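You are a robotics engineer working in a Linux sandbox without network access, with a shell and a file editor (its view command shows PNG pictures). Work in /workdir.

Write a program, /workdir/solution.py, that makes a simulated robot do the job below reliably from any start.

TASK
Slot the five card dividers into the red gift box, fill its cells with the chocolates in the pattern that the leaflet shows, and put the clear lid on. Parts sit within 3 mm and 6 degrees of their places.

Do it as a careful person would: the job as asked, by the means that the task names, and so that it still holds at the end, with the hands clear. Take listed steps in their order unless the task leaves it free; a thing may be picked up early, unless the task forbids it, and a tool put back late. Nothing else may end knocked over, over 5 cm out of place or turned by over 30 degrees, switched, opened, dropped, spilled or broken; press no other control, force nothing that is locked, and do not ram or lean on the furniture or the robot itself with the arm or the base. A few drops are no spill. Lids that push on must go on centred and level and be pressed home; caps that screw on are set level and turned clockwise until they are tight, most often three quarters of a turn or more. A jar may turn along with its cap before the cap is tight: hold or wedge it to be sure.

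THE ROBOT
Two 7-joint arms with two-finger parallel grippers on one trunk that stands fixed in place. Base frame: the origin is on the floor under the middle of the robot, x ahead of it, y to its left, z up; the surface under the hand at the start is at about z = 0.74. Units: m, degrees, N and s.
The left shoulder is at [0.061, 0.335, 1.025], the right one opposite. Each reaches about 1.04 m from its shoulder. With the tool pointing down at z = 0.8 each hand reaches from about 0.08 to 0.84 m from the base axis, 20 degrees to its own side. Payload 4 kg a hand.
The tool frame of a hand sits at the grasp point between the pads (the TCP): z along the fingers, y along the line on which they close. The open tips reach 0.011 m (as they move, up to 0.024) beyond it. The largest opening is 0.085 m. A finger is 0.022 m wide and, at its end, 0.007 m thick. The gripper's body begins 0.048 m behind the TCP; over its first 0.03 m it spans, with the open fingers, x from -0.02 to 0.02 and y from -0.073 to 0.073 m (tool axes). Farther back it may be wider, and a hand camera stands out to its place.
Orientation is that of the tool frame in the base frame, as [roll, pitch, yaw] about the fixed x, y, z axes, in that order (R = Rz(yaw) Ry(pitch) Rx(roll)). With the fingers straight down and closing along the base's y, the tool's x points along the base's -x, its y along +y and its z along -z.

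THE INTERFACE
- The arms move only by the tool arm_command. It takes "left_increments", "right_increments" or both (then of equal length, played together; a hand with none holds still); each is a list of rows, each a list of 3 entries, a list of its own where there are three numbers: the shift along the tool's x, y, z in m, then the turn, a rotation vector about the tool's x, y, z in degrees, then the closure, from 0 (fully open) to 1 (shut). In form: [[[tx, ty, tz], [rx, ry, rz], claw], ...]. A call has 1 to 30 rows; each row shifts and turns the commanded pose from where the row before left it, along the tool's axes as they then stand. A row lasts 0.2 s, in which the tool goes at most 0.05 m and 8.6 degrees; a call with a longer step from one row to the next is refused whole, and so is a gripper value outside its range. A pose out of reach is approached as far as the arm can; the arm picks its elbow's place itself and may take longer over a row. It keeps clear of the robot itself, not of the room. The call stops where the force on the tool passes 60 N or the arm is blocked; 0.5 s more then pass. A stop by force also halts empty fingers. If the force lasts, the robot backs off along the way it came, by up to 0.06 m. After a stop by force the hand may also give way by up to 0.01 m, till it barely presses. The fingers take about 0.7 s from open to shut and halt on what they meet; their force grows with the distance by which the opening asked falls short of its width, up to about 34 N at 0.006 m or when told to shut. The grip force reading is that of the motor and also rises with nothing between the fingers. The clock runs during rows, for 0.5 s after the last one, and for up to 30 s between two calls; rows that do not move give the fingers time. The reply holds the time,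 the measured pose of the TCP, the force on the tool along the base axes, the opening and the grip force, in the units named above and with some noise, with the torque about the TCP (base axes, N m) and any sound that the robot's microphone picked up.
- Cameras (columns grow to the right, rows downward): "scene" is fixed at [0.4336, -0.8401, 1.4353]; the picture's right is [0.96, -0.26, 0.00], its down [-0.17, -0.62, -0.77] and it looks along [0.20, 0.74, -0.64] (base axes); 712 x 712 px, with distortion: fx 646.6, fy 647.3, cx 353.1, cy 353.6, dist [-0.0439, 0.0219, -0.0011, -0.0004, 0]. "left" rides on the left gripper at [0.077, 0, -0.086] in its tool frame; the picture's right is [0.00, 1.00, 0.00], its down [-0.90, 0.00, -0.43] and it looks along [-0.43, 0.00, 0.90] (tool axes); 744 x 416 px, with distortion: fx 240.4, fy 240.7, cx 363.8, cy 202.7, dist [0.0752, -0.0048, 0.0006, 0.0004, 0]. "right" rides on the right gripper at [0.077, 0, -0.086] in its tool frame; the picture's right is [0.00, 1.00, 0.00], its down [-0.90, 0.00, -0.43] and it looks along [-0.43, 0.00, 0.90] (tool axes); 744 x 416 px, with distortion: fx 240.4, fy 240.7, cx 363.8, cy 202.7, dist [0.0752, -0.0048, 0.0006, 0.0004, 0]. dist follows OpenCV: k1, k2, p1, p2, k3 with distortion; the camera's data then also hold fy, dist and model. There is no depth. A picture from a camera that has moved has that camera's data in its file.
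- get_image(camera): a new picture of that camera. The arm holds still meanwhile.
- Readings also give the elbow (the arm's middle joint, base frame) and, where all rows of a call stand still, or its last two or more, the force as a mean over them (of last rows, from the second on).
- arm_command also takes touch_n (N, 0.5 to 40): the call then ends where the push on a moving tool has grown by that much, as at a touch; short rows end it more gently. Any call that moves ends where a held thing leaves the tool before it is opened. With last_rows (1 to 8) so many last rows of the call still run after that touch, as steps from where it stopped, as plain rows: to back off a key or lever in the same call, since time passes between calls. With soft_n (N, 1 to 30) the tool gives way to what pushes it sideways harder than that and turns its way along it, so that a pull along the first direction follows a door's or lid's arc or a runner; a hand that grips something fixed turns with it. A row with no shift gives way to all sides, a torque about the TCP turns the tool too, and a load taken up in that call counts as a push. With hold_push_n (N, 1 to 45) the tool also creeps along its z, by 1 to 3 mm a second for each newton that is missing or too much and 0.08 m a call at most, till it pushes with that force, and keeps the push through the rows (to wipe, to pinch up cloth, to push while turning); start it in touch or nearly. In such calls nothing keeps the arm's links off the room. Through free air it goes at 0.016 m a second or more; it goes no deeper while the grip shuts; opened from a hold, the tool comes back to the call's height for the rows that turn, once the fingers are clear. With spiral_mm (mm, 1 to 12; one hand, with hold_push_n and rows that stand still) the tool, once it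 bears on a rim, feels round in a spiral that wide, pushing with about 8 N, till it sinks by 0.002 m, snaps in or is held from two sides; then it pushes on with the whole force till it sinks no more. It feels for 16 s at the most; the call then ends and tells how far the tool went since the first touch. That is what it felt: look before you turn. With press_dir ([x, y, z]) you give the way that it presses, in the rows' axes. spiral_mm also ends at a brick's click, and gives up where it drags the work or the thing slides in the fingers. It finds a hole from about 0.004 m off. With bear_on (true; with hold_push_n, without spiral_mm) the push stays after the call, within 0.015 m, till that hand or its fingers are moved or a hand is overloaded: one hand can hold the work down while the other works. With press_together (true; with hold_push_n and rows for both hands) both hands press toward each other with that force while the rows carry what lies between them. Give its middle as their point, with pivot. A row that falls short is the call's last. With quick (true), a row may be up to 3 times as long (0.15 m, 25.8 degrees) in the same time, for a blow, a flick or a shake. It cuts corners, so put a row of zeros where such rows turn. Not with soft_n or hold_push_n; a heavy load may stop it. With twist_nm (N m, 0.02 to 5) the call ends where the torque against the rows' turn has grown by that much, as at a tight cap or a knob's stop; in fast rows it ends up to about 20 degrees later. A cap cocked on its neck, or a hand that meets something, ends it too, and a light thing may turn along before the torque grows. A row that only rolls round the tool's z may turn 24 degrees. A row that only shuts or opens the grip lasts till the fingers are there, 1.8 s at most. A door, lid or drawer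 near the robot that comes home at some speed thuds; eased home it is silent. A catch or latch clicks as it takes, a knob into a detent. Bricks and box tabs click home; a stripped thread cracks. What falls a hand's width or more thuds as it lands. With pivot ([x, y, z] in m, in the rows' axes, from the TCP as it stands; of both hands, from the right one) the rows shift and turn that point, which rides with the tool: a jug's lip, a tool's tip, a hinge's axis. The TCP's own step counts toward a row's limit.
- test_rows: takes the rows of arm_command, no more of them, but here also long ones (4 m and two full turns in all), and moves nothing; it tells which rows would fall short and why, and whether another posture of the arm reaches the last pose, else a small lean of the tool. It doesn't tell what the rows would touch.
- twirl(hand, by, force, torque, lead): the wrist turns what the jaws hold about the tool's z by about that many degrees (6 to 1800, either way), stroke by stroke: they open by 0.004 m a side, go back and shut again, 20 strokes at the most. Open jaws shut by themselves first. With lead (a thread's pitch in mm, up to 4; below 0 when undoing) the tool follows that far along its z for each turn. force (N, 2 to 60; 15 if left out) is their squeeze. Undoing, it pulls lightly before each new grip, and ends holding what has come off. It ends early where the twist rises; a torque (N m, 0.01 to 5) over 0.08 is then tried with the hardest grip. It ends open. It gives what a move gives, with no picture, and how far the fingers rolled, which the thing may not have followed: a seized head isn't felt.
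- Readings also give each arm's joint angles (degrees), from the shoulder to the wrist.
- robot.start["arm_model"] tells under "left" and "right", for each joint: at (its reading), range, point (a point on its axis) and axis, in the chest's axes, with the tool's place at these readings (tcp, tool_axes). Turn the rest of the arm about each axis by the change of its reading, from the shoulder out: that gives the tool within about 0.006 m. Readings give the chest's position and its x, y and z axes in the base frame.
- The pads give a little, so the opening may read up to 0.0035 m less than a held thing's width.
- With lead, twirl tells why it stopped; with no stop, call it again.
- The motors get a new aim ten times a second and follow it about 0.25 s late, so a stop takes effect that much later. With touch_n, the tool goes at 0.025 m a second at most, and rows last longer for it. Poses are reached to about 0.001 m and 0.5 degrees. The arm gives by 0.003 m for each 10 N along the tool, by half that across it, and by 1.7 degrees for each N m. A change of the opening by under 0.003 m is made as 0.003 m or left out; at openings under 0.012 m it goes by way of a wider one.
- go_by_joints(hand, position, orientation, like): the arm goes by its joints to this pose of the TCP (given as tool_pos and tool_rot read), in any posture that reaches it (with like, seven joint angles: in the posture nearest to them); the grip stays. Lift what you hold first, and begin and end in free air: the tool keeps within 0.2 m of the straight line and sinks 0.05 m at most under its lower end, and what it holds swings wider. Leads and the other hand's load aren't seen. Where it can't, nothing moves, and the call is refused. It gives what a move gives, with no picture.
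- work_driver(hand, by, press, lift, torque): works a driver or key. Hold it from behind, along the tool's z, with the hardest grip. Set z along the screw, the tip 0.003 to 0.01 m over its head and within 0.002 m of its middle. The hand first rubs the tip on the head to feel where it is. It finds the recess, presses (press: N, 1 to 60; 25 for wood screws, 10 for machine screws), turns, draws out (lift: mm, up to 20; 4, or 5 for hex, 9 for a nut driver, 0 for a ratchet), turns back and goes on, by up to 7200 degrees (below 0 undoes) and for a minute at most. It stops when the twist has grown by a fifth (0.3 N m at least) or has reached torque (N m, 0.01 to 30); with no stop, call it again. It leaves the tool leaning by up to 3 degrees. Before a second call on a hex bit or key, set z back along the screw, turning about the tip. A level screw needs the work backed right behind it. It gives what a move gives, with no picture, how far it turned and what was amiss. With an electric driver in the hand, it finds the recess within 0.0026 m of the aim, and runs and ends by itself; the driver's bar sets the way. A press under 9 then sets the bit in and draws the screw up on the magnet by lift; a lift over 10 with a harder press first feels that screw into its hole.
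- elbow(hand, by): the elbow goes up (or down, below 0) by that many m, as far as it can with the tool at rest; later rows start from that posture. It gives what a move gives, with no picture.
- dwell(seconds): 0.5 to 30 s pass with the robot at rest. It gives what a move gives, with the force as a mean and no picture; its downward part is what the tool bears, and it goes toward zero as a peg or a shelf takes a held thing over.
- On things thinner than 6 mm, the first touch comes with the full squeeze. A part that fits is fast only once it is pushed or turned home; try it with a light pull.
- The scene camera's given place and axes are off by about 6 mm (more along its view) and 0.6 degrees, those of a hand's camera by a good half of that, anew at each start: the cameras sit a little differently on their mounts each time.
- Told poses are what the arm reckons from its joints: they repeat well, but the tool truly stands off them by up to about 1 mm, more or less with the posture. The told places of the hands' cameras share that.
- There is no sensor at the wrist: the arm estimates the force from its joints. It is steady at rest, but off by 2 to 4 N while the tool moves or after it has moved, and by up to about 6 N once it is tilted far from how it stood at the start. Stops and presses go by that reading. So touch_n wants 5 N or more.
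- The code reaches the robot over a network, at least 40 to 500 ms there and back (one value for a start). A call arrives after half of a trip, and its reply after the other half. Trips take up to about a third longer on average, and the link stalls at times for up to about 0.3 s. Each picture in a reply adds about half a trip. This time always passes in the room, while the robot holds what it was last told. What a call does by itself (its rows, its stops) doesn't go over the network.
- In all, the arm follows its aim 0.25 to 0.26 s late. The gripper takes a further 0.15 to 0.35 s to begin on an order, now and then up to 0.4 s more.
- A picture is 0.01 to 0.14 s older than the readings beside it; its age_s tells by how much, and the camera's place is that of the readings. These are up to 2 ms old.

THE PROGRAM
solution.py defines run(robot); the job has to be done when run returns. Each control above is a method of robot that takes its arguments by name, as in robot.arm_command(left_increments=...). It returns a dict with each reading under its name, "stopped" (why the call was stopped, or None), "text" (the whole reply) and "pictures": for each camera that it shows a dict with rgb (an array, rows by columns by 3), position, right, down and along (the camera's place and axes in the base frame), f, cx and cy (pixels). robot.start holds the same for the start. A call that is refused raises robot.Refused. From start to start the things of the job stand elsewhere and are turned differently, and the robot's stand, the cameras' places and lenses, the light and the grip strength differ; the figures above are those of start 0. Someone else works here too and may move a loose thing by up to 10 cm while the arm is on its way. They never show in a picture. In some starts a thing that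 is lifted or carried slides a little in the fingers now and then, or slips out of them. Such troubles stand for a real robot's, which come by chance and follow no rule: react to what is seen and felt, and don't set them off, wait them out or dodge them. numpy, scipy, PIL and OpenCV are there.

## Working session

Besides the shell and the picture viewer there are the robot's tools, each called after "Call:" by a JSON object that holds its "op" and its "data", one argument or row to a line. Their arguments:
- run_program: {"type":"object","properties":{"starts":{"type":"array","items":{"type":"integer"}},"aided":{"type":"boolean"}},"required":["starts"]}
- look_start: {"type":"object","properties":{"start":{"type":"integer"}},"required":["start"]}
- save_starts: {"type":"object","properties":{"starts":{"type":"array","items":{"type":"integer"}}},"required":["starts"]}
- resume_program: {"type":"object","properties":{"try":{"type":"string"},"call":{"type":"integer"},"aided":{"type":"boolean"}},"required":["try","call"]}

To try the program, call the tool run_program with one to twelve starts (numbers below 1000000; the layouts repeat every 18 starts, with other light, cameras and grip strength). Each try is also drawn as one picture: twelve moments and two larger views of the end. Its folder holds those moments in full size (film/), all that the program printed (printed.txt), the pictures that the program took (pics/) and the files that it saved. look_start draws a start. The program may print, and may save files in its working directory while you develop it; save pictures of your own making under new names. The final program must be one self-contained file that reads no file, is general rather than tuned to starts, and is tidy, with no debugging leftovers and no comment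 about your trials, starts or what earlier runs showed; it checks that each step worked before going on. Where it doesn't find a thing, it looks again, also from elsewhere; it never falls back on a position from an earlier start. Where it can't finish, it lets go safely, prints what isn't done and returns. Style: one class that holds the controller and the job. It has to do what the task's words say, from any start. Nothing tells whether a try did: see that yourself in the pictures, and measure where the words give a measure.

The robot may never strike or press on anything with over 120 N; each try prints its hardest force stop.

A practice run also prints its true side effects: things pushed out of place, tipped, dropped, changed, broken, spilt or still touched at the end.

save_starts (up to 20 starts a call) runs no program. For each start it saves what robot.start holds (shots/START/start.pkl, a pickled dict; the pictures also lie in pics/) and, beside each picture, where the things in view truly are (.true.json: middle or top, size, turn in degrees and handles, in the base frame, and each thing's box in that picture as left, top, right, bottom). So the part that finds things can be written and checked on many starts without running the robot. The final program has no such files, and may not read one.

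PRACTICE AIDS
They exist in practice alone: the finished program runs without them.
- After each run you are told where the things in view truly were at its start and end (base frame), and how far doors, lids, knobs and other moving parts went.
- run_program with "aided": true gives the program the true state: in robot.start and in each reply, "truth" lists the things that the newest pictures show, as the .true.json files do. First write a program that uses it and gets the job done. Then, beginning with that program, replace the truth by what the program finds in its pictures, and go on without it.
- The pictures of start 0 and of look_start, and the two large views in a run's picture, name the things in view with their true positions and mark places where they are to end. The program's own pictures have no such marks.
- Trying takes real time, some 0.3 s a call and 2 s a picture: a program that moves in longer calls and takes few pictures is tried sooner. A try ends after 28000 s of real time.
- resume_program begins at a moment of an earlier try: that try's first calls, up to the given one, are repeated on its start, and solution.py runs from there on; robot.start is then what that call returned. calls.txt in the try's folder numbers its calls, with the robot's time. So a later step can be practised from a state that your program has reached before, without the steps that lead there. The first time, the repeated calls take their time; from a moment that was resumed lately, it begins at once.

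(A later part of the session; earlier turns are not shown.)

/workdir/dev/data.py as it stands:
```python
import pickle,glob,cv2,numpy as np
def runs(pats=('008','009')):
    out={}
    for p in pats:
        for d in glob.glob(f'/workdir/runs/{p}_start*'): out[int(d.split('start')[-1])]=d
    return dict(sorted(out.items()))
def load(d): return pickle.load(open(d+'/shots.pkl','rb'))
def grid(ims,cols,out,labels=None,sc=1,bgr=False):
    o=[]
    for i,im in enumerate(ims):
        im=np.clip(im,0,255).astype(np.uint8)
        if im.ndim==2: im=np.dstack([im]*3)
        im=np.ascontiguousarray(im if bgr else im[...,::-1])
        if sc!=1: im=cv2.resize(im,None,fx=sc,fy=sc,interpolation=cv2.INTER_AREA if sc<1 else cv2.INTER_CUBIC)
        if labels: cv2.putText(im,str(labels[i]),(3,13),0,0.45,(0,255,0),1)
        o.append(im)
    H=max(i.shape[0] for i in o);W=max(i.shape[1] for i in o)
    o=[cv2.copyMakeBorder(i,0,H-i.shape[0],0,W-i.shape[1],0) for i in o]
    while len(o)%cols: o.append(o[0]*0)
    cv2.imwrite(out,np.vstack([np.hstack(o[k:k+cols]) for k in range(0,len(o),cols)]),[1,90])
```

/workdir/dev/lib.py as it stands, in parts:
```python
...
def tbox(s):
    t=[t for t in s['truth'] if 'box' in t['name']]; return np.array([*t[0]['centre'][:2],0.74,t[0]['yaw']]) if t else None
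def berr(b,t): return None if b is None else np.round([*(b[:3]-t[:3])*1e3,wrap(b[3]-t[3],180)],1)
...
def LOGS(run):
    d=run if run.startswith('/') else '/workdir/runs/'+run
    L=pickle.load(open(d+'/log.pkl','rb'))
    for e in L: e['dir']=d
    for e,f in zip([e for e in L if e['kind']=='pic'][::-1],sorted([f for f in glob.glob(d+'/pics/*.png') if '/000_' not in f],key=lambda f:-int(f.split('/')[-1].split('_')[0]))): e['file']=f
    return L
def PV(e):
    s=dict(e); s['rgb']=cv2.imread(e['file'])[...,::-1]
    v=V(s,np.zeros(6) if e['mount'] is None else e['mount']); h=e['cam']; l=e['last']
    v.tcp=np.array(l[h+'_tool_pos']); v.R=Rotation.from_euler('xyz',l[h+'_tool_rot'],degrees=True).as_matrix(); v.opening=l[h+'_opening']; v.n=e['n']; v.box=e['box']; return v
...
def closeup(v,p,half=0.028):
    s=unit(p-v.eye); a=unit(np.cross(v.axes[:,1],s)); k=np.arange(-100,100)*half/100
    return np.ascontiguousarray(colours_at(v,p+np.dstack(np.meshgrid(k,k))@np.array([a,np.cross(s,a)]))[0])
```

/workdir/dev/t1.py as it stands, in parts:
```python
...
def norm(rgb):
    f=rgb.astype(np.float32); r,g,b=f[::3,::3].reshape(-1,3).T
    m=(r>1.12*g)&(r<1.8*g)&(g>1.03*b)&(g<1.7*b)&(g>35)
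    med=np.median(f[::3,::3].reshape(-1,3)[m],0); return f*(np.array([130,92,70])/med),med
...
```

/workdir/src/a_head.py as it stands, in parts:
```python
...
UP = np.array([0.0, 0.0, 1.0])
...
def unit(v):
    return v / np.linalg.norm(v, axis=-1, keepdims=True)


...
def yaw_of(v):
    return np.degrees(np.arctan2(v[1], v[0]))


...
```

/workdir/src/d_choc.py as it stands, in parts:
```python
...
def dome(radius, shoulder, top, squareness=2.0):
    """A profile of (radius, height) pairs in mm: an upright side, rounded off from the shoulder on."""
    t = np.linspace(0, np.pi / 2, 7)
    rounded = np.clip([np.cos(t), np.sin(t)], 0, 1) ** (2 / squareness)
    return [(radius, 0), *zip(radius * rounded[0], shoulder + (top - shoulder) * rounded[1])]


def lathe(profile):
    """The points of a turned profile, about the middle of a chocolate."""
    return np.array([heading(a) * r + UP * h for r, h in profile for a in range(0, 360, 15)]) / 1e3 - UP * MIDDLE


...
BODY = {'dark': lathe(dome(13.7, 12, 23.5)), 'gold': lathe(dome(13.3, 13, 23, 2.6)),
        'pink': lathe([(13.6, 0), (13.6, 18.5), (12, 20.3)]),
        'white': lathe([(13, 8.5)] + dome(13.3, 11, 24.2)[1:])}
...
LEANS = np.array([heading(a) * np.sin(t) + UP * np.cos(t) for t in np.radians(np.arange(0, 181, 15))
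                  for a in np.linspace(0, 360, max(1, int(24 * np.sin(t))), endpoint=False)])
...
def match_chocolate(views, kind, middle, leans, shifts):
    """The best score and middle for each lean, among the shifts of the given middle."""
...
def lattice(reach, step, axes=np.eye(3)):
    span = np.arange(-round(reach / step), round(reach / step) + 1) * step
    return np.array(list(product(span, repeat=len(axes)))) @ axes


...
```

Call:
{"op": "run_program", "data": {
  "starts": [18,19,20,22,31,32],
  "aided": true
}}

```text
start 18: the program ran to its end; ended at 62 s after 49 calls; force stops 0; side effects: none; picture: runs/022_start18/film.png
truly, at the start (base frame, m): red gift box middle [0.578, 0.036, 0.751], turned 180.0 degrees; long card divider middle [0.621, 0.327, 0.756], turned -98.0 degrees; long card divider middle [0.558, 0.336, 0.756], turned -98.0 degrees; short card divider middle [0.494, 0.344, 0.756], turned -98.0 degrees; short card divider middle [0.526, 0.34, 0.756], turned -98.0 degrees; short card divider middle [0.589, 0.331, 0.756], turned -98.0 degrees; dark chocolate middle [0.464, -0.36, 0.752], turned 159.0 degrees; dark chocolate middle [0.599, -0.319, 0.764], turned 15.0 degrees; dark chocolate middle [0.741, -0.057, 0.752], turned 70.0 degrees; dark chocolate middle [0.636, -0.22, 0.764], turned 30.0 degrees; raspberry chocolate middle [0.659, -0.368, 0.751], turned -161.0 degrees; raspberry chocolate middle [0.739, -0.319, 0.751], turned -47.0 degrees; raspberry chocolate middle [0.602, -0.398, 0.751], turned 58.0 degrees; raspberry chocolate middle [0.521, -0.313, 0.763], turned -77.0 degrees; white truffle middle [0.759, -0.172, 0.752], turned -136.0 degrees; white truffle middle [0.537, -0.409, 0.752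], turned -176.0 degrees
truly, at the end (base frame, m): red gift box middle [0.578, 0.036, 0.751], turned 180.0 degrees; long card divider middle [0.621, 0.327, 0.756], turned -98.0 degrees; long card divider middle [0.558, 0.336, 0.756], turned -98.0 degrees; short card divider middle [0.494, 0.344, 0.756], turned -98.0 degrees; short card divider middle [0.526, 0.34, 0.756], turned -98.0 degrees; short card divider middle [0.589, 0.331, 0.756], turned -98.0 degrees; dark chocolate middle [0.464, -0.36, 0.752], turned 159.0 degrees; dark chocolate middle [0.599, -0.319, 0.764], turned 15.0 degrees; dark chocolate middle [0.741, -0.057, 0.752], turned 70.0 degrees; dark chocolate middle [0.636, -0.22, 0.764], turned 30.0 degrees; raspberry chocolate middle [0.659, -0.368, 0.751], turned -161.0 degrees; raspberry chocolate middle [0.739, -0.319, 0.751], turned -47.0 degrees; raspberry chocolate middle [0.602, -0.398, 0.751], turned 58.0 degrees; raspberry chocolate middle [0.521, -0.313, 0.763], turned -77.0 degrees; white truffle middle [0.759, -0.172, 0.752], turned -136.0 degrees; white truffle middle [0.537, -0.409, 0.752], turned -176.0 degrees

start 19: the program ran to its end; ended at 62 s after 47 calls; force stops 0; side effects: none; picture: runs/022_start19/film.png
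truly, at the start (base frame, m): red gift box middle [0.614, 0.083, 0.751], turned 51.0 degrees; long card divider middle [0.801, 0.337, 0.756], turned -108.0 degrees; long card divider middle [0.74, 0.357, 0.756], turned -108.0 degrees; short card divider middle [0.679, 0.377, 0.756], turned -108.0 degrees; short card divider middle [0.71, 0.367, 0.756], turned -108.0 degrees; short card divider middle [0.77, 0.347, 0.756], turned -108.0 degrees; dark chocolate middle [0.61, -0.15, 0.764], turned -55.0 degrees; dark chocolate middle [0.728, -0.352, 0.752], turned 116.0 degrees; dark chocolate middle [0.54, -0.242, 0.752], turned 12.0 degrees; dark chocolate middle [0.764, 0.0, 0.752], turned -151.0 degrees; raspberry chocolate middle [0.533, -0.178, 0.751], turned 125.0 degrees; raspberry chocolate middle [0.786, -0.174, 0.751], turned 44.0 degrees; raspberry chocolate middle [0.677, -0.142, 0.763], turned -47.0 degrees; raspberry chocolate middle [0.784, -0.09, 0.751], turned -169.0 degrees; white truffle middle [0.677, -0.353, 0.753], turned -117.0 degrees; white truffle middle [0.599, -0.231, 0.764], turned -78.0 degrees
truly, at the end (base frame, m): red gift box middle [0.614, 0.083, 0.751], turned 51.0 degrees; long card divider middle [0.801, 0.337, 0.756], turned -108.0 degrees; long card divider middle [0.74, 0.357, 0.756], turned -108.0 degrees; short card divider middle [0.679, 0.377, 0.756], turned -108.0 degrees; short card divider middle [0.71, 0.367, 0.756], turned -108.0 degrees; short card divider middle [0.77, 0.347, 0.756], turned -108.0 degrees; dark chocolate middle [0.61, -0.15, 0.764], turned -55.0 degrees; dark chocolate middle [0.728, -0.352, 0.752], turned 116.0 degrees; dark chocolate middle [0.54, -0.242, 0.752], turned 12.0 degrees;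 dark chocolate middle [0.764, 0.0, 0.752], turned -151.0 degrees; raspberry chocolate middle [0.533, -0.178, 0.751], turned 125.0 degrees; raspberry chocolate middle [0.786, -0.174, 0.751], turned 44.0 degrees; raspberry chocolate middle [0.677, -0.142, 0.763], turned -47.0 degrees; raspberry chocolate middle [0.784, -0.09, 0.751], turned -169.0 degrees; white truffle middle [0.677, -0.353, 0.753], turned -117.0 degrees; white truffle middle [0.599, -0.231, 0.764], turned -78.0 degrees

start 20: the program ran to its end; ended at 51 s after 58 calls; force stops 0; side effects: none; picture: runs/022_start20/film.png
truly, at the start (base frame, m): red gift box middle [0.643, 0.061, 0.751], turned 1.0 degrees; long card divider middle [0.681, 0.295, 0.756], turned -69.0 degrees; long card divider middle [0.621, 0.272, 0.756], turned -69.0 degrees; short card divider middle [0.562, 0.249, 0.756], turned -69.0 degrees; short card divider middle [0.592, 0.261, 0.756], turned -69.0 degrees; short card divider middle [0.651, 0.284, 0.756], turned -69.0 degrees; dark chocolate middle [0.491, 0.06, 0.752], turned 150.0 degrees; dark chocolate middle [0.502, -0.178, 0.752], turned 83.0 degrees; dark chocolate middle [0.678, -0.257, 0.764], turned -107.0 degrees; dark chocolate middle [0.506, 0.013, 0.752], turned -95.0 degrees; raspberry chocolate middle [0.548, -0.328, 0.751], turned -180.0 degrees; raspberry chocolate middle [0.645, -0.311, 0.763], turned -64.0 degrees; raspberry chocolate middle [0.658, -0.066, 0.753], turned -2.0 degrees; raspberry chocolate middle [0.789, -0.272, 0.751], turned -175.0 degrees; white truffle middle [0.724, -0.079, 0.752], turned 44.0 degrees; white truffle middle [0.781, -0.05, 0.752], turned 42.0 degrees
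truly, at the end (base frame, m): red gift box middle [0.643, 0.061, 0.751], turned 1.0 degrees; long card divider middle [0.681, 0.295, 0.756], turned -69.0 degrees; long card divider middle [0.621, 0.272, 0.756], turned -69.0 degrees; short card divider middle [0.562, 0.249, 0.756], turned -69.0 degrees; short card divider middle [0.592, 0.261, 0.756], turned -69.0 degrees; short card divider middle [0.651, 0.284, 0.756], turned -69.0 degrees; dark chocolate middle [0.491, 0.06, 0.752], turned 150.0 degrees; dark chocolate middle [0.502, -0.178, 0.752], turned 83.0 degrees; dark chocolate middle [0.678, -0.257, 0.764], turned -107.0 degrees; dark chocolate middle [0.506, 0.013, 0.752], turned -95.0 degrees; raspberry chocolate middle [0.548, -0.328, 0.751], turned -180.0 degrees; raspberry chocolate middle [0.697, -0.287, 0.763], turned -62.0 degrees; raspberry chocolate middle [0.658, -0.066, 0.753], turned -2.0 degrees; raspberry chocolate middle [0.789, -0.272, 0.751], turned -175.0 degrees; white truffle middle [0.724, -0.079, 0.752], turned 44.0 degrees; white truffle middle [0.781, -0.05, 0.752], turned 42.0 degrees

start 22: the program ran to its end; ended at 67 s after 49 calls; force stops 0; side effects: none; picture: runs/022_start22/film.png
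truly, at the start (base frame, m): red gift box middle [0.584, 0.142, 0.751], turned -89.0 degrees; long card divider middle [0.656, 0.358, 0.756], turned -74.0 degrees; long card divider middle [0.594, 0.341, 0.756], turned -74.0 degrees; short card divider middle [0.533, 0.323, 0.756], turned -74.0 degrees; short card divider middle [0.564, 0.332, 0.756], turned -74.0 degrees; short card divider middle [0.625, 0.349, 0.756], turned -74.0 degrees; dark chocolate middle [0.443, -0.071, 0.752], turned 41.0 degrees; dark chocolate middle [0.583, -0.093, 0.764], turned -108.0 degrees; dark chocolate middle [0.459, 0.223, 0.752], turned -5.0 degrees; dark chocolate middle [0.449, 0.053, 0.752], turned -159.0 degrees; raspberry chocolate middle [0.456, -0.003, 0.751], turned 87.0 degrees; raspberry chocolate middle [0.637, -0.21, 0.763], turned -71.0 degrees; raspberry chocolate middle [0.508, -0.3, 0.751], turned -129.0 degrees; raspberry chocolate middle [0.539, -0.23, 0.763], turned -81.0 degrees; white truffle middle [0.737, -0.095, 0.752], turned -43.0 degrees; white truffle middle [0.508, -0.158, 0.764], turned 65.0 degrees
truly, at the end (base frame, m): red gift box middle [0.584, 0.142, 0.751], turned -89.0 degrees; long card divider middle [0.656, 0.358, 0.756], turned -74.0 degrees; long card divider middle [0.594, 0.341, 0.756], turned -74.0 degrees; short card divider middle [0.533, 0.323, 0.756], turned -74.0 degrees; short card divider middle [0.564, 0.332, 0.756], turned -74.0 degrees; short card divider middle [0.625, 0.349, 0.756], turned -74.0 degrees; dark chocolate middle [0.443, -0.071, 0.752], turned 41.0 degrees; dark chocolate middle [0.583, -0.093, 0.764], turned -108.0 degrees; dark chocolate middle [0.459, 0.223, 0.752], turned -5.0 degrees; dark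 chocolate middle [0.449, 0.053, 0.752], turned -159.0 degrees; raspberry chocolate middle [0.456, -0.003, 0.751], turned 87.0 degrees; raspberry chocolate middle [0.637, -0.21, 0.763], turned -71.0 degrees; raspberry chocolate middle [0.508, -0.3, 0.751], turned -129.0 degrees; raspberry chocolate middle [0.539, -0.23, 0.763], turned -81.0 degrees; white truffle middle [0.737, -0.095, 0.752], turned -43.0 degrees; white truffle middle [0.508, -0.158, 0.764], turned 65.0 degrees

start 31: the program ran to its end; ended at 37 s after 46 calls; force stops 0; side effects: none; picture: runs/022_start31/film.png
truly, at the start (base frame, m): red gift box middle [0.536, 0.089, 0.751], turned -109.0 degrees; long card divider middle [0.725, 0.319, 0.756], turned -72.0 degrees; long card divider middle [0.664, 0.3, 0.756], turned -72.0 degrees; short card divider middle [0.603, 0.281, 0.756], turned -72.0 degrees; short card divider middle [0.633, 0.29, 0.756], turned -72.0 degrees; short card divider middle [0.694, 0.31, 0.756], turned -72.0 degrees; dark chocolate middle [0.735, -0.093, 0.752], turned -72.0 degrees; dark chocolate middle [0.758, -0.195, 0.752], turned -122.0 degrees; dark chocolate middle [0.563, -0.141, 0.764], turned 79.0 degrees; dark chocolate middle [0.731, -0.249, 0.752], turned 38.0 degrees; raspberry chocolate middle [0.503, -0.212, 0.751], turned -97.0 degrees; raspberry chocolate middle [0.464, -0.067, 0.751], turned 176.0 degrees; raspberry chocolate middle [0.569, -0.06, 0.751], turned 140.0 degrees; raspberry chocolate middle [0.644, -0.293, 0.763], turned -117.0 degrees; white truffle middle [0.57, -0.382, 0.752], turned -152.0 degrees; white truffle middle [0.459, -0.283, 0.752], turned -60.0 degrees
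truly, at the end (base frame, m): red gift box middle [0.536, 0.089, 0.751], turned -109.0 degrees; long card divider middle [0.725, 0.319, 0.756], turned -72.0 degrees; long card divider middle [0.664, 0.3, 0.756], turned -72.0 degrees; short card divider middle [0.603, 0.281, 0.756], turned -72.0 degrees; short card divider middle [0.633, 0.29, 0.756], turned -72.0 degrees; short card divider middle [0.694, 0.31, 0.756], turned -72.0 degrees; dark chocolate middle [0.735, -0.093, 0.752], turned -72.0 degrees; dark chocolate middle [0.758, -0.195, 0.752], turned -122.0 degrees; dark chocolate middle [0.563, -0.141, 0.764], turned 79.0 degrees; dark chocolate middle [0.731, -0.249, 0.752], turned 38.0 degrees; raspberry chocolate middle [0.503, -0.212, 0.751], turned -97.0 degrees; raspberry chocolate middle [0.464, -0.067, 0.751], turned 176.0 degrees; raspberry chocolate middle [0.569, -0.06, 0.751], turned 140.0 degrees; raspberry chocolate middle [0.644, -0.293, 0.763], turned -117.0 degrees; white truffle middle [0.57, -0.382, 0.752], turned -152.0 degrees; white truffle middle [0.459, -0.283, 0.752], turned -60.0 degrees

start 32: the program ran to its end; ended at 53 s after 49 calls; force stops 0; side effects: none; picture: runs/022_start32/film.png
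truly, at the start (base frame, m): red gift box middle [0.435, 0.193, 0.751], turned 109.0 degrees; long card divider middle [0.733, 0.3, 0.756], turned -74.0 degrees; long card divider middle [0.671, 0.283, 0.756], turned -74.0 degrees; short card divider middle [0.609, 0.266, 0.756], turned -74.0 degrees; short card divider middle [0.64, 0.275, 0.756], turned -74.0 degrees; short card divider middle [0.702, 0.292, 0.756], turned -74.0 degrees; dark chocolate middle [0.488, -0.195, 0.752], turned -128.0 degrees; dark chocolate middle [0.729, -0.191, 0.752], turned 91.0 degrees; dark chocolate middle [0.505, -0.026, 0.752], turned -37.0 degrees; dark chocolate middle [0.563, -0.376, 0.752], turned 7.0 degrees; raspberry chocolate middle [0.572, -0.018, 0.751], turned -56.0 degrees; raspberry chocolate middle [0.734, -0.36, 0.751], turned -123.0 degrees; raspberry chocolate middle [0.73, -0.093, 0.751], turned 177.0 degrees; raspberry chocolate middle [0.474, -0.321, 0.751], turned -115.0 degrees; white truffle middle [0.781, -0.31, 0.754], turned -118.0 degrees; white truffle middle [0.565, -0.262, 0.764], turned 109.0 degrees
truly, at the end (base frame, m): red gift box middle [0.435, 0.193, 0.751], turned 109.0 degrees; long card divider middle [0.733, 0.3, 0.756], turned -74.0 degrees; long card divider middle [0.671, 0.283, 0.756], turned -74.0 degrees; short card divider middle [0.609, 0.266, 0.756], turned -74.0 degrees; short card divider middle [0.64, 0.275, 0.756], turned -74.0 degrees; short card divider middle [0.702, 0.292, 0.756], turned -74.0 degrees; dark chocolate middle [0.488, -0.195, 0.752], turned -128.0 degrees; dark chocolate middle [0.729, -0.191, 0.752], turned 91.0 degrees; dark chocolate middle [0.505, -0.026, 0.752], turned -37.0 degrees;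 dark chocolate middle [0.563, -0.376, 0.752], turned 7.0 degrees; raspberry chocolate middle [0.572, -0.018, 0.751], turned -56.0 degrees; raspberry chocolate middle [0.734, -0.36, 0.751], turned -123.0 degrees; raspberry chocolate middle [0.73, -0.093, 0.751], turned 177.0 degrees; raspberry chocolate middle [0.474, -0.321, 0.751], turned -115.0 degrees; white truffle middle [0.781, -0.31, 0.754], turned -118.0 degrees; white truffle middle [0.565, -0.262, 0.764], turned 109.0 degrees
```

```bash
cd /workdir/dev; cat > t26.py <<'E'
from lib import *
S=[]
for run in sorted(glob.glob('/workdir/runs/022*')):
    P=[]
    for e in LOGS(run):
        if e['kind']=='pic': P.append(e)
        if e['kind']=='note' and e['args'][0]=='four':
            kind,p=e['args'][1:]; vs=[PV(x) for x in P[-4:]]
            T=[t for x in P[-4:] for t in x['truth'] or [] if np.linalg.norm(np.array(t['centre'])-p)<0.02 and max(t['size'])<0.04]
            S.append(dict(run=run[-7:],kind=kind,p=p,views=vs,t=T[0] if T else None))
            print(len(S)-1,run[-7:],kind,np.round(p,3),T[0] if T and kind=='gold' else T and T[0]['tilt'])
pickle.dump(S,open('/workdir/v/fset.pkl','wb'))
ims=[];lab=[]
for i,s in enumerate(S):
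    if s['kind']=='gold':
        p=np.array(s['t']['centre']) if s['t'] else s['p']
        for j,v in enumerate(s['views']): ims.append(closeup(v,p,0.024)); lab.append('%d %s'%(i,s['t'] and s['t']['tilt']) if j==0 else '')
grid(ims,8,'/workdir/v/a.jpg',lab,1.0)
E
python t26.py
```

```text
0 start18 gold [ 0.46  -0.166  0.757] []
1 start18 gold [ 0.527 -0.077  0.757] []
2 start18 white [ 0.759 -0.172  0.752] 0
3 start18 white [ 0.537 -0.409  0.752] 0
4 start19 gold [ 0.658 -0.218  0.757] []
5 start19 gold [ 0.565 -0.332  0.757] []
6 start19 white [ 0.677 -0.353  0.753] 125
7 start19 white [ 0.599 -0.231  0.764] 0
8 start20 gold [ 0.536 -0.083  0.757] []
9 start20 gold [ 0.6   -0.366  0.757] []
10 start20 pink [ 0.658 -0.066  0.753] 91
11 start20 white [ 0.724 -0.079  0.752] 0
12 start20 white [ 0.781 -0.05   0.752] 0
13 start22 gold [0.633 0.03  0.757] []
14 start22 gold [ 0.757 -0.246  0.757] []
15 start22 white [ 0.737 -0.095  0.752] 0
16 start22 white [ 0.508 -0.158  0.764] 0
17 start31 gold [ 0.731 -0.33   0.757] []
18 start31 gold [ 0.662 -0.364  0.757] []
19 start31 white [ 0.57  -0.382  0.752] 0
20 start31 white [ 0.459 -0.283  0.752] 0
21 start32 gold [ 0.661 -0.275  0.757] []
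22 start32 gold [ 0.541 -0.091  0.757] []
23 start32 white [ 0.781 -0.31   0.754] 76
24 start32 white [ 0.565 -0.262  0.764] 0
```

View /workdir/v/a.jpg

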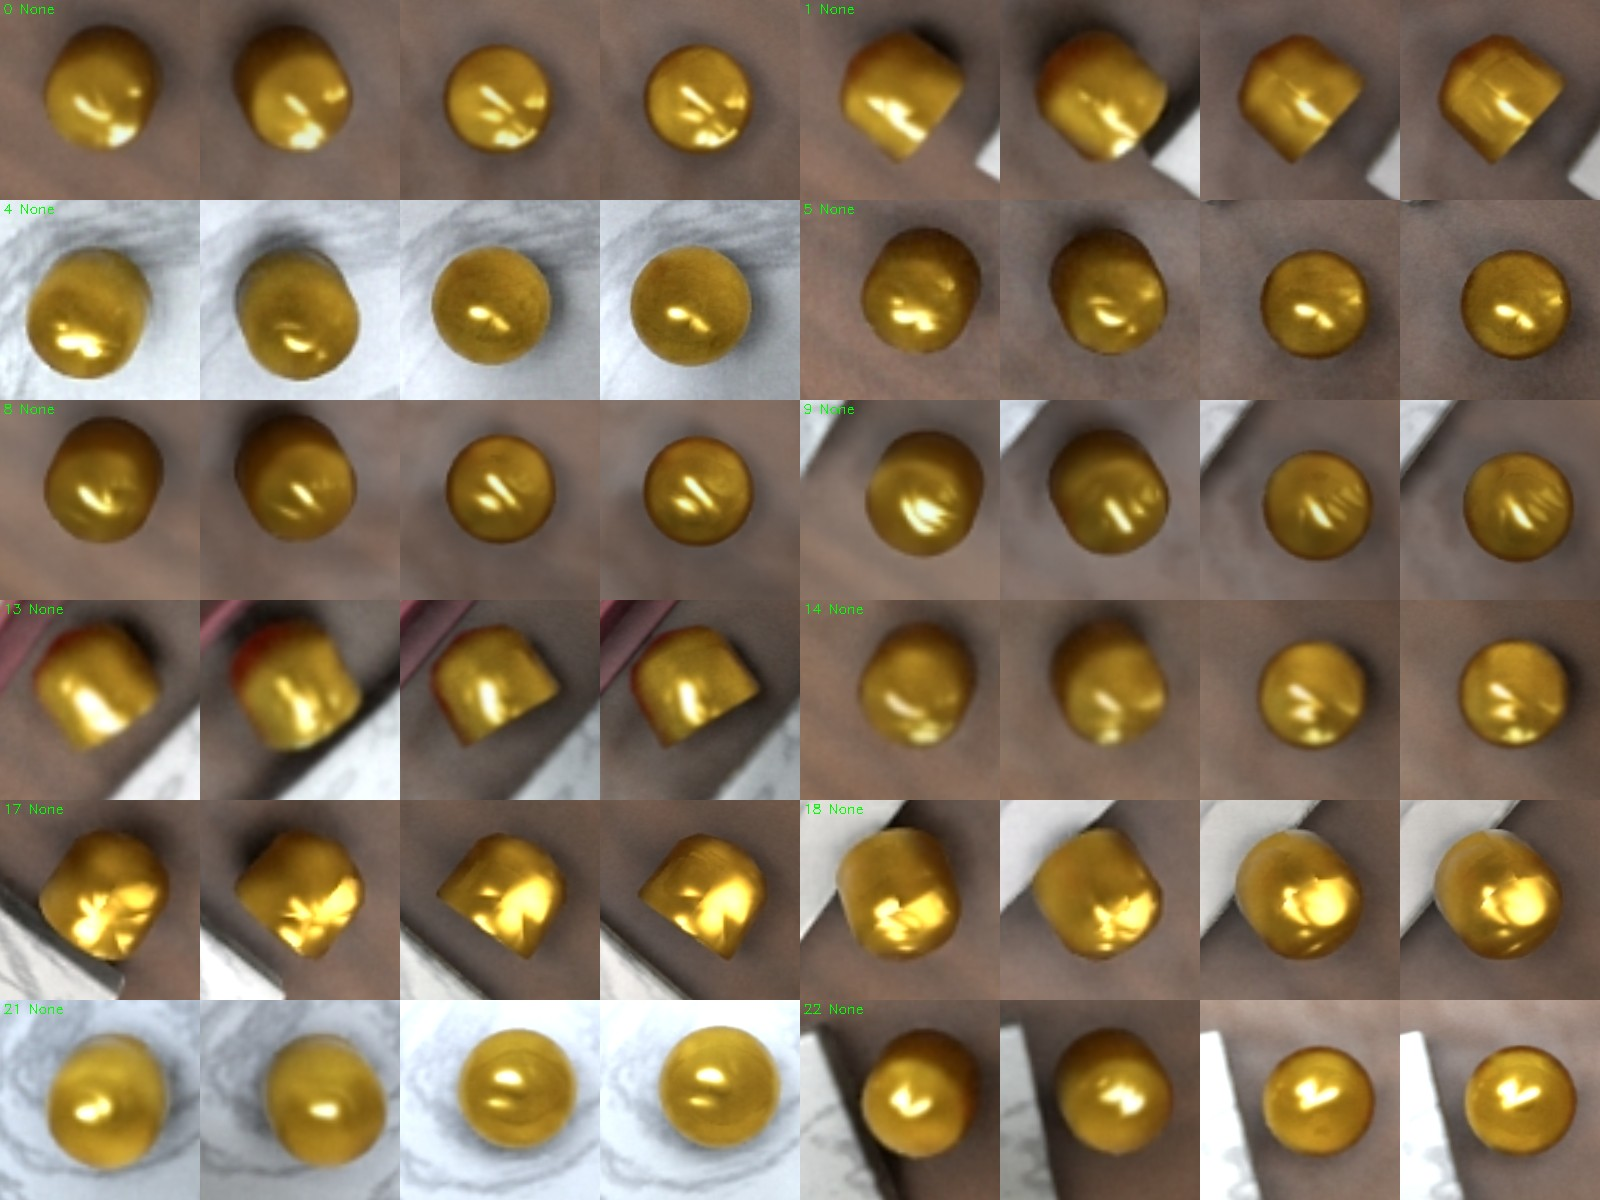

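```bash
cd /workdir/dev; cat > t27.py <<'E'
from lib import *
import lib
S=pickle.load(open('/workdir/v/fset.pkl','rb'))
def fit(views, kind, middle):
    for reach, step in ((0.014, 0.001), (0.004, 0.0005)):
        middle = match_chocolate(views, kind, middle, [UP], lattice(reach, step))[1][0]
    scores, middles = match_chocolate(views, kind, middle, LEANS, lattice(0.005, 0.0005))
    best = np.argmax(scores)
    leans = np.vstack([UP, unit(LEANS[best] + lattice(0.15, 0.15))])
    scores, middles = match_chocolate(views, kind, middles[best], leans, lattice(0.003, 0.00025))
    b=np.argmax(scores); return scores[0],scores[b],leans[b],middles[b],middles[0]
if __name__=='__main__':
  for i,s in enumerate(S):
    out=[]
    for sel in ((0,1),(0,1,2),(0,1,3)):
        u,b,ax,m,m0=fit([s['views'][j] for j in sel],s['kind'],s['p'])
        out.append('%.2f %+.3f tilt %3.0f az %4.0f z %.1f'%(u,b-u,np.degrees(np.arccos(ax[2])),yaw_of(ax),m[2]*1e3))
    print(i,s['kind'],s['t'] and s['t']['tilt'],' | '.join(out))
E
time python t27.py
```

```text
0 gold None 1.00 +0.002 tilt   7 az    0 z 754.0 | 0.98 +0.000 tilt   0 az    0 z 753.0 | 0.99 +0.000 tilt   0 az    0 z 753.0
1 gold None 0.92 +0.128 tilt  97 az   83 z 755.5 | 0.90 +0.127 tilt  97 az   83 z 755.5 | 0.90 +0.132 tilt  97 az   83 z 755.5
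2 white 0 0.94 +0.003 tilt  12 az   45 z 754.5 | 1.00 +0.002 tilt   9 az   90 z 754.0 | 0.99 +0.002 tilt   9 az  150 z 754.0
3 white 0 0.94 +0.001 tilt   9 az   90 z 755.0 | 0.97 +0.001 tilt   7 az  -90 z 755.0 | 0.97 +0.000 tilt   0 az    0 z 755.0
4 gold None 0.97 +0.007 tilt   7 az    0 z 764.3 | 0.95 +0.000 tilt   0 az    0 z 765.0 | 0.96 +0.000 tilt   0 az    0 z 765.0
5 gold None 1.10 +0.000 tilt   0 az    0 z 752.5 | 1.07 +0.000 tilt   0 az    0 z 752.5 | 1.07 +0.000 tilt   0 az    0 z 752.5
6 white 125 -0.29 +0.540 tilt 128 az   90 z 755.5 | -0.33 +0.596 tilt 125 az   90 z 755.2 | -0.35 +0.596 tilt 128 az   90 z 756.0
7 white 0 0.82 +0.007 tilt   8 az  150 z 766.0 | 0.84 +0.004 tilt   9 az    0 z 766.0 | 0.85 +0.004 tilt   7 az    0 z 766.0
8 gold None 1.06 +0.003 tilt   7 az    0 z 753.5 | 1.02 +0.000 tilt   0 az    0 z 754.5 | 1.05 +0.000 tilt   0 az    0 z 752.5
9 gold None 1.11 +0.000 tilt   0 az    0 z 751.5 | 1.08 +0.000 tilt   0 az    0 z 751.5 | 1.09 +0.000 tilt   0 az    0 z 751.0
10 pink 91 0.88 +0.213 tilt 105 az   94 z 755.5 | 0.89 +0.186 tilt  90 az   83 z 754.5 | 0.89 +0.192 tilt  90 az   83 z 754.2
11 white 0 0.73 +0.060 tilt  40 az -135 z 756.5 | 0.79 +0.046 tilt  40 az -142 z 756.0 | 0.79 +0.041 tilt  36 az -154 z 755.5
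12 white 0 0.95 +0.011 tilt  17 az  165 z 753.5 | 0.97 +0.010 tilt  13 az  180 z 753.5 | 0.97 +0.004 tilt   4 az -106 z 753.8
13 gold None 0.95 +0.080 tilt  98 az   76 z 753.8 | 0.89 +0.073 tilt  90 az   75 z 755.5 | 0.90 +0.078 tilt  90 az   75 z 755.0
14 gold None 1.00 +0.007 tilt  10 az   45 z 752.3 | 0.98 +0.000 tilt   0 az    0 z 752.2 | 0.99 +0.000 tilt   0 az    0 z 753.0
15 white 0 0.94 +0.007 tilt  30 az   12 z 755.5 | 0.98 +0.001 tilt   9 az  180 z 755.5 | 0.97 +0.005 tilt  13 az -120 z 755.0
16 white 0 0.85 +0.010 tilt  11 az  -95 z 766.5 | 0.88 +0.009 tilt  11 az  -95 z 766.5 | 0.89 +0.008 tilt  11 az  -95 z 766.5
17 gold None 1.03 +0.096 tilt  90 az    7 z 754.5 | 0.96 +0.125 tilt  90 az    7 z 754.5 | 0.96 +0.121 tilt  90 az    7 z 754.5
18 gold None 1.05 +0.088 tilt  33 az  -96 z 758.0 | 1.03 +0.100 tilt  33 az  -96 z 758.0 | 1.04 +0.094 tilt  37 az  -96 z 758.0
19 white 0 0.96 +0.001 tilt   7 az   90 z 754.5 | 0.98 +0.008 tilt  20 az   56 z 754.5 | 0.98 +0.004 tilt  30 az   53 z 754.5
20 white 0 0.92 +0.010 tilt   8 az -150 z 754.5 | 0.94 +0.004 tilt  28 az   20 z 754.5 | 0.95 +0.008 tilt  30 az   12 z 754.5
21 gold None 0.89 +0.050 tilt  17 az  150 z 765.3 | 0.92 +0.000 tilt   0 az    0 z 765.5 | 0.91 +0.000 tilt   0 az    0 z 766.5
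22 gold None 1.11 +0.000 tilt   0 az    0 z 755.0 | 1.06 +0.000 tilt   0 az    0 z 755.0 | 1.06 +0.000 tilt   0 az    0 z 755.5
23 white 76 0.54 +0.246 tilt  75 az  164 z 756.8 | 0.53 +0.259 tilt  75 az  164 z 756.8 | 0.52 +0.266 tilt  77 az  166 z 757.0
24 white 0 0.83 +0.008 tilt  17 az  150 z 767.5 | 0.86 +0.007 tilt  11 az  -95 z 767.5 | 0.85 +0.004 tilt   9 az -126 z 767.5
real	1m40.102s
user	1m39.543s
sys	0m0.353s
```

```bash
cd /workdir/dev; cat > t28.py <<'E'
from t27 import *
G=[s for s in S if s['kind']=='gold']
for s in G: s['f']=fit(s['views'][:3],'gold',s['p'])
def total(par):
    r,sh,top,sq=par; BODY['gold']=lathe(dome(r,sh,top,sq)); t=[]
    for s in G:
        t.append(match_chocolate(s['views'][:3],'gold',s['f'][3],[s['f'][2]],lattice(0.002,0.00025))[0][0])
    t=np.array(t); tip=np.array([s['f'][2][2]<0.9 for s in G]); return t[tip].mean(),t[~tip].mean()
best=[13.3,13,23,2.6]; bs=sum(total(best)); print(total(best))
for rnd in range(3):
    for i,d in enumerate((0.25,2.5,0.5,0.3)):
        for sg in (1,-1):
            while True:
                c=list(best); c[i]+=sg*d; v=sum(total(c))
                if v>bs: best,bs=c,v
                else: break
    print(best,total(best))
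for s in G:
    u,b,ax,m,m0=fit(s['views'][:3],'gold',s['p']); print('%.2f %+.3f tilt %3.0f az %4.0f z %.1f'%(u,b-u,np.degrees(np.arccos(ax[2])),yaw_of(ax),m[2]*1e3))
E
time python t28.py
```

```text
(np.float64(1.050163559615612), np.float64(1.0112360753118992))
[13.05, 13, 23, 2.6] (np.float64(1.0559452176094055), np.float64(1.0194458402693272))
[13.05, 13, 23, 2.6] (np.float64(1.0559452176094055), np.float64(1.0194458402693272))
[13.05, 13, 23, 2.6] (np.float64(1.0559452176094055), np.float64(1.0194458402693272))
1.00 +0.000 tilt   0 az    0 z 754.0
0.90 +0.130 tilt  97 az   83 z 755.5
0.99 +0.001 tilt   7 az    0 z 764.0
1.06 +0.000 tilt   0 az    0 z 752.5
1.04 +0.000 tilt   0 az    0 z 753.5
1.07 +0.000 tilt   0 az    0 z 751.5
0.89 +0.072 tilt  90 az   72 z 755.0
1.00 +0.000 tilt   0 az    0 z 752.5
0.96 +0.118 tilt  90 az    7 z 755.0
1.02 +0.117 tilt  35 az  -98 z 758.0
0.93 +0.000 tilt   0 az    0 z 766.5
1.06 +0.000 tilt   0 az    0 z 755.0
real	0m45.849s
user	0m44.819s
sys	0m0.349s
```

```bash
cd /workdir/dev; python - <<'E'
from lib import *
for run in ['020_start0','020_start1','020_start2','020_start13']:
    L=LOGS(run); print('==',run); last=None
    N=[e for e in L if e['kind']=='note']
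    for i,e in enumerate(N):
        if e['args'][0]=='centre':
            b=[x for x in N[:i] if x['args'][0]=='cell'][-1]; a=[x for x in N[i:] if x['args'][0]=='cell'][:1]
            if not a or a[0]['args'][4] is None: continue
            a=a[0]; P=[x for x in L if x['kind']=='pic']
            t0=tbox([x for x in P if x['n']<=b['n']][-1]); t1=tbox([x for x in P if x['n']<=a['n']][-1])
            R=[x['reading'] for x in L if x['kind']=='arm' and e['n']<=x['n']<=e['n']+2]; h=[x for x in P if x['n']<=e['n']][-1]['cam']
            print(e['n'],b['args'][1:3],np.round(b['args'][4],1),'->',np.round(a['args'][4],1),'lower',np.round(e['args'][1][2],1),'tilt',e['args'][2],'z',[round((r[h+'_tool_pos'][2]-0.74-0.0238)*1e3,1) for r in R],'open',R[0][h+'_opening'],'box',None if t0 is None or t1 is None else berr(t1,t0)[[0,1,3]])
E
```

```text
== 020_start0
276 (11, 'dark') [-1.  -1.8] -> [-1.  -1.8] lower 2.3 tilt 0.0 z [22.4, 23.3, 24.2] open 0.0255 box [0. 0. 0.]
290 (11, 'dark') [-1.  -1.8] -> [-1.5 -2. ] lower 2.1 tilt 0.0 z [22.2, 22.9, 24.7] open 0.0245 box [0. 0. 0.]
303 (11, 'dark') [-1.5 -2. ] -> [-1.  -0.5] lower 2.1 tilt 0.0 z [22.2, 23.3, 23.6] open 0.0255 box [0. 0. 0.]
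360 (3, 'gold') [-0.7 -2. ] -> [-1.  -2.3] lower 1.1 tilt 0.0 z [21.1, 21.3, 21.8] open 0.0275 box [0. 0. 0.]
372 (3, 'gold') [-1.  -2.3] -> [-1.5 -3.2] lower 1.0 tilt 0.0 z [21.0, 21.2, 21.8] open 0.0275 box [2. 3. 1.]
386 (3, 'gold') [-1.5 -3.2] -> [-1.8 -4.2] lower 0.4 tilt 0.0 z [20.4, 20.1, 21.5] open 0.0272 box [1. 3. 1.]
400 (3, 'gold') [-1.8 -4.2] -> [-2.2 -4.7] lower 0.2 tilt 0.0 z [20.2, 19.9, 20.8] open 0.0275 box [2. 3. 1.]
411 (3, 'gold') [-2.2 -4.7] -> [-2.5 -4.9] lower 1.1 tilt -5.0 z [21.0, 21.0, 21.1] open 0.0269 box [0. 3. 0.]
422 (3, 'gold') [-2.5 -4.9] -> [-2.5 -4.9] lower 1.1 tilt -5.0 z [21.0, 22.9, 23.0] open 0.0275 box [2. 2. 1.]
435 (3, 'gold') [-2.5 -4.9] -> [-3.1 -4.5] lower 1.1 tilt -5.0 z [21.0, 21.0, 21.1] open 0.0269 box [1. 4. 1.]
446 (3, 'gold') [-3.1 -4.5] -> [-2.9 -4.8] lower 0.9 tilt -5.0 z [20.8, 22.4, 23.1] open 0.0275 box [1. 2. 0.]
459 (3, 'gold') [-2.9 -4.8] -> [-1.3 -1.1] lower 0.8 tilt -5.0 z [20.7, 21.7, 22.8] open 0.0269 box [1. 1. 0.]
495 (8, 'gold') [-1.6 -0.9] -> [-1.3 -0.6] lower 2.1 tilt 0.0 z [22.1, 23.2, 23.4] open 0.0272 box [0. 0. 0.]
557 (4, 'pink') [-1.8 -0.4] -> [-1.5 -0.1] lower 2.1 tilt 0.0 z [21.7, 22.8, 23.7] open 0.032 box [0. 0. 0.]
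843 (10, 'pink') [-0.2 -3. ] -> [-0.4 -4.2] lower 1.3 tilt 0.0 z [20.9, 20.0, 21.4] open 0.032 box [-3.  8.  0.]
857 (10, 'pink') [-0.4 -4.2] -> [-0.5 -5. ] lower 0.2 tilt 0.0 z [19.8, 19.6, 21.6] open 0.032 box [-1.  8.  1.]
869 (10, 'pink') [-0.5 -5. ] -> [-0.3 -5. ] lower -0.2 tilt 0.0 z [19.4, 19.0, 22.2] open 0.0323 box [-1.  4.  0.]
882 (10, 'pink') [-0.3 -5. ] -> [-0.5 -5. ] lower 0.2 tilt 0.0 z [19.8, 20.0, 21.8] open 0.032 box [-1.  6.  1.]
895 (10, 'pink') [-0.5 -5. ] -> [ 0.1 -1. ] lower 1.9 tilt 0.0 z [21.5, 23.3, 23.2] open 0.0323 box [0. 0. 0.]
== 020_start1
568 (11, 'dark') [ 1.3 -3.5] -> [-0.3  2.7] lower 1.9 tilt 0.0 z [22.0, 22.4, 22.3] open 0.0249 box [0. 0. 0.]
582 (11, 'dark') [-0.3  2.7] -> [0. 0.] lower 0.3 tilt 0.0 z [20.4, 20.8, 21.4] open 0.0249 box [1. 0. 0.]
== 020_start2
236 (6, 'dark') [ 2.5 -1.8] -> [-3.   1.5] lower 0.7 tilt -5.0 z [20.7, 20.7, 20.9] open 0.0243 box [0. 0. 0.]
250 (6, 'dark') [-3.   1.5] -> [ 0.7 -0.8] lower 0.6 tilt -5.0 z [20.6, 20.6, 21.5] open 0.0248 box [1. 0. 0.]
539 (2, 'white') [ 3.3 -5.2] -> [ 1.4 -1.9] lower 0.2 tilt 0.0 z [20.3, 20.3, 22.1] open 0.0251 box [-1.  2.  0.]
553 (2, 'white') [ 1.4 -1.9] -> [ 1.5 -2. ] lower 0.1 tilt 0.0 z [20.2, 20.2, 22.0] open 0.0248 box [-1.  3.  1.]
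567 (2, 'white') [ 1.5 -2. ] -> [ 0.9 -0.8] lower -0.1 tilt 0.0 z [20.0, 20.2, 22.2] open 0.0248 box [0. 2. 1.]
== 020_start13
277 (3, 'gold') [-0.   2.4] -> [-1. -4.] lower 2.7 tilt 0.0 z [22.7, 24.5, 23.8] open 0.0274 box [0. 0. 0.]
301 (3, 'gold') [-3.2 -3. ] -> [1.6 2.2] lower 1.8 tilt 0.0 z [21.8, 23.4, 23.5] open 0.027 box [0. 0. 0.]
312 (3, 'gold') [1.6 2.2] -> [0. 0.] lower 1.8 tilt 0.0 z [21.8, 21.8, 22.0] open 0.0274 box [0. 0. 0.]
346 (8, 'gold') [4.1 4.1] -> [1.7 1.1] lower -0.2 tilt 0.0 z [19.8, 20.1, 22.1] open 0.0277 box [ 1. -2.  0.]
360 (8, 'gold') [1.7 1.1] -> [-0.5 -0.2] lower 1.9 tilt 0.0 z [21.9, 22.4, 23.7] open 0.027 box [0. 0. 0.]
```

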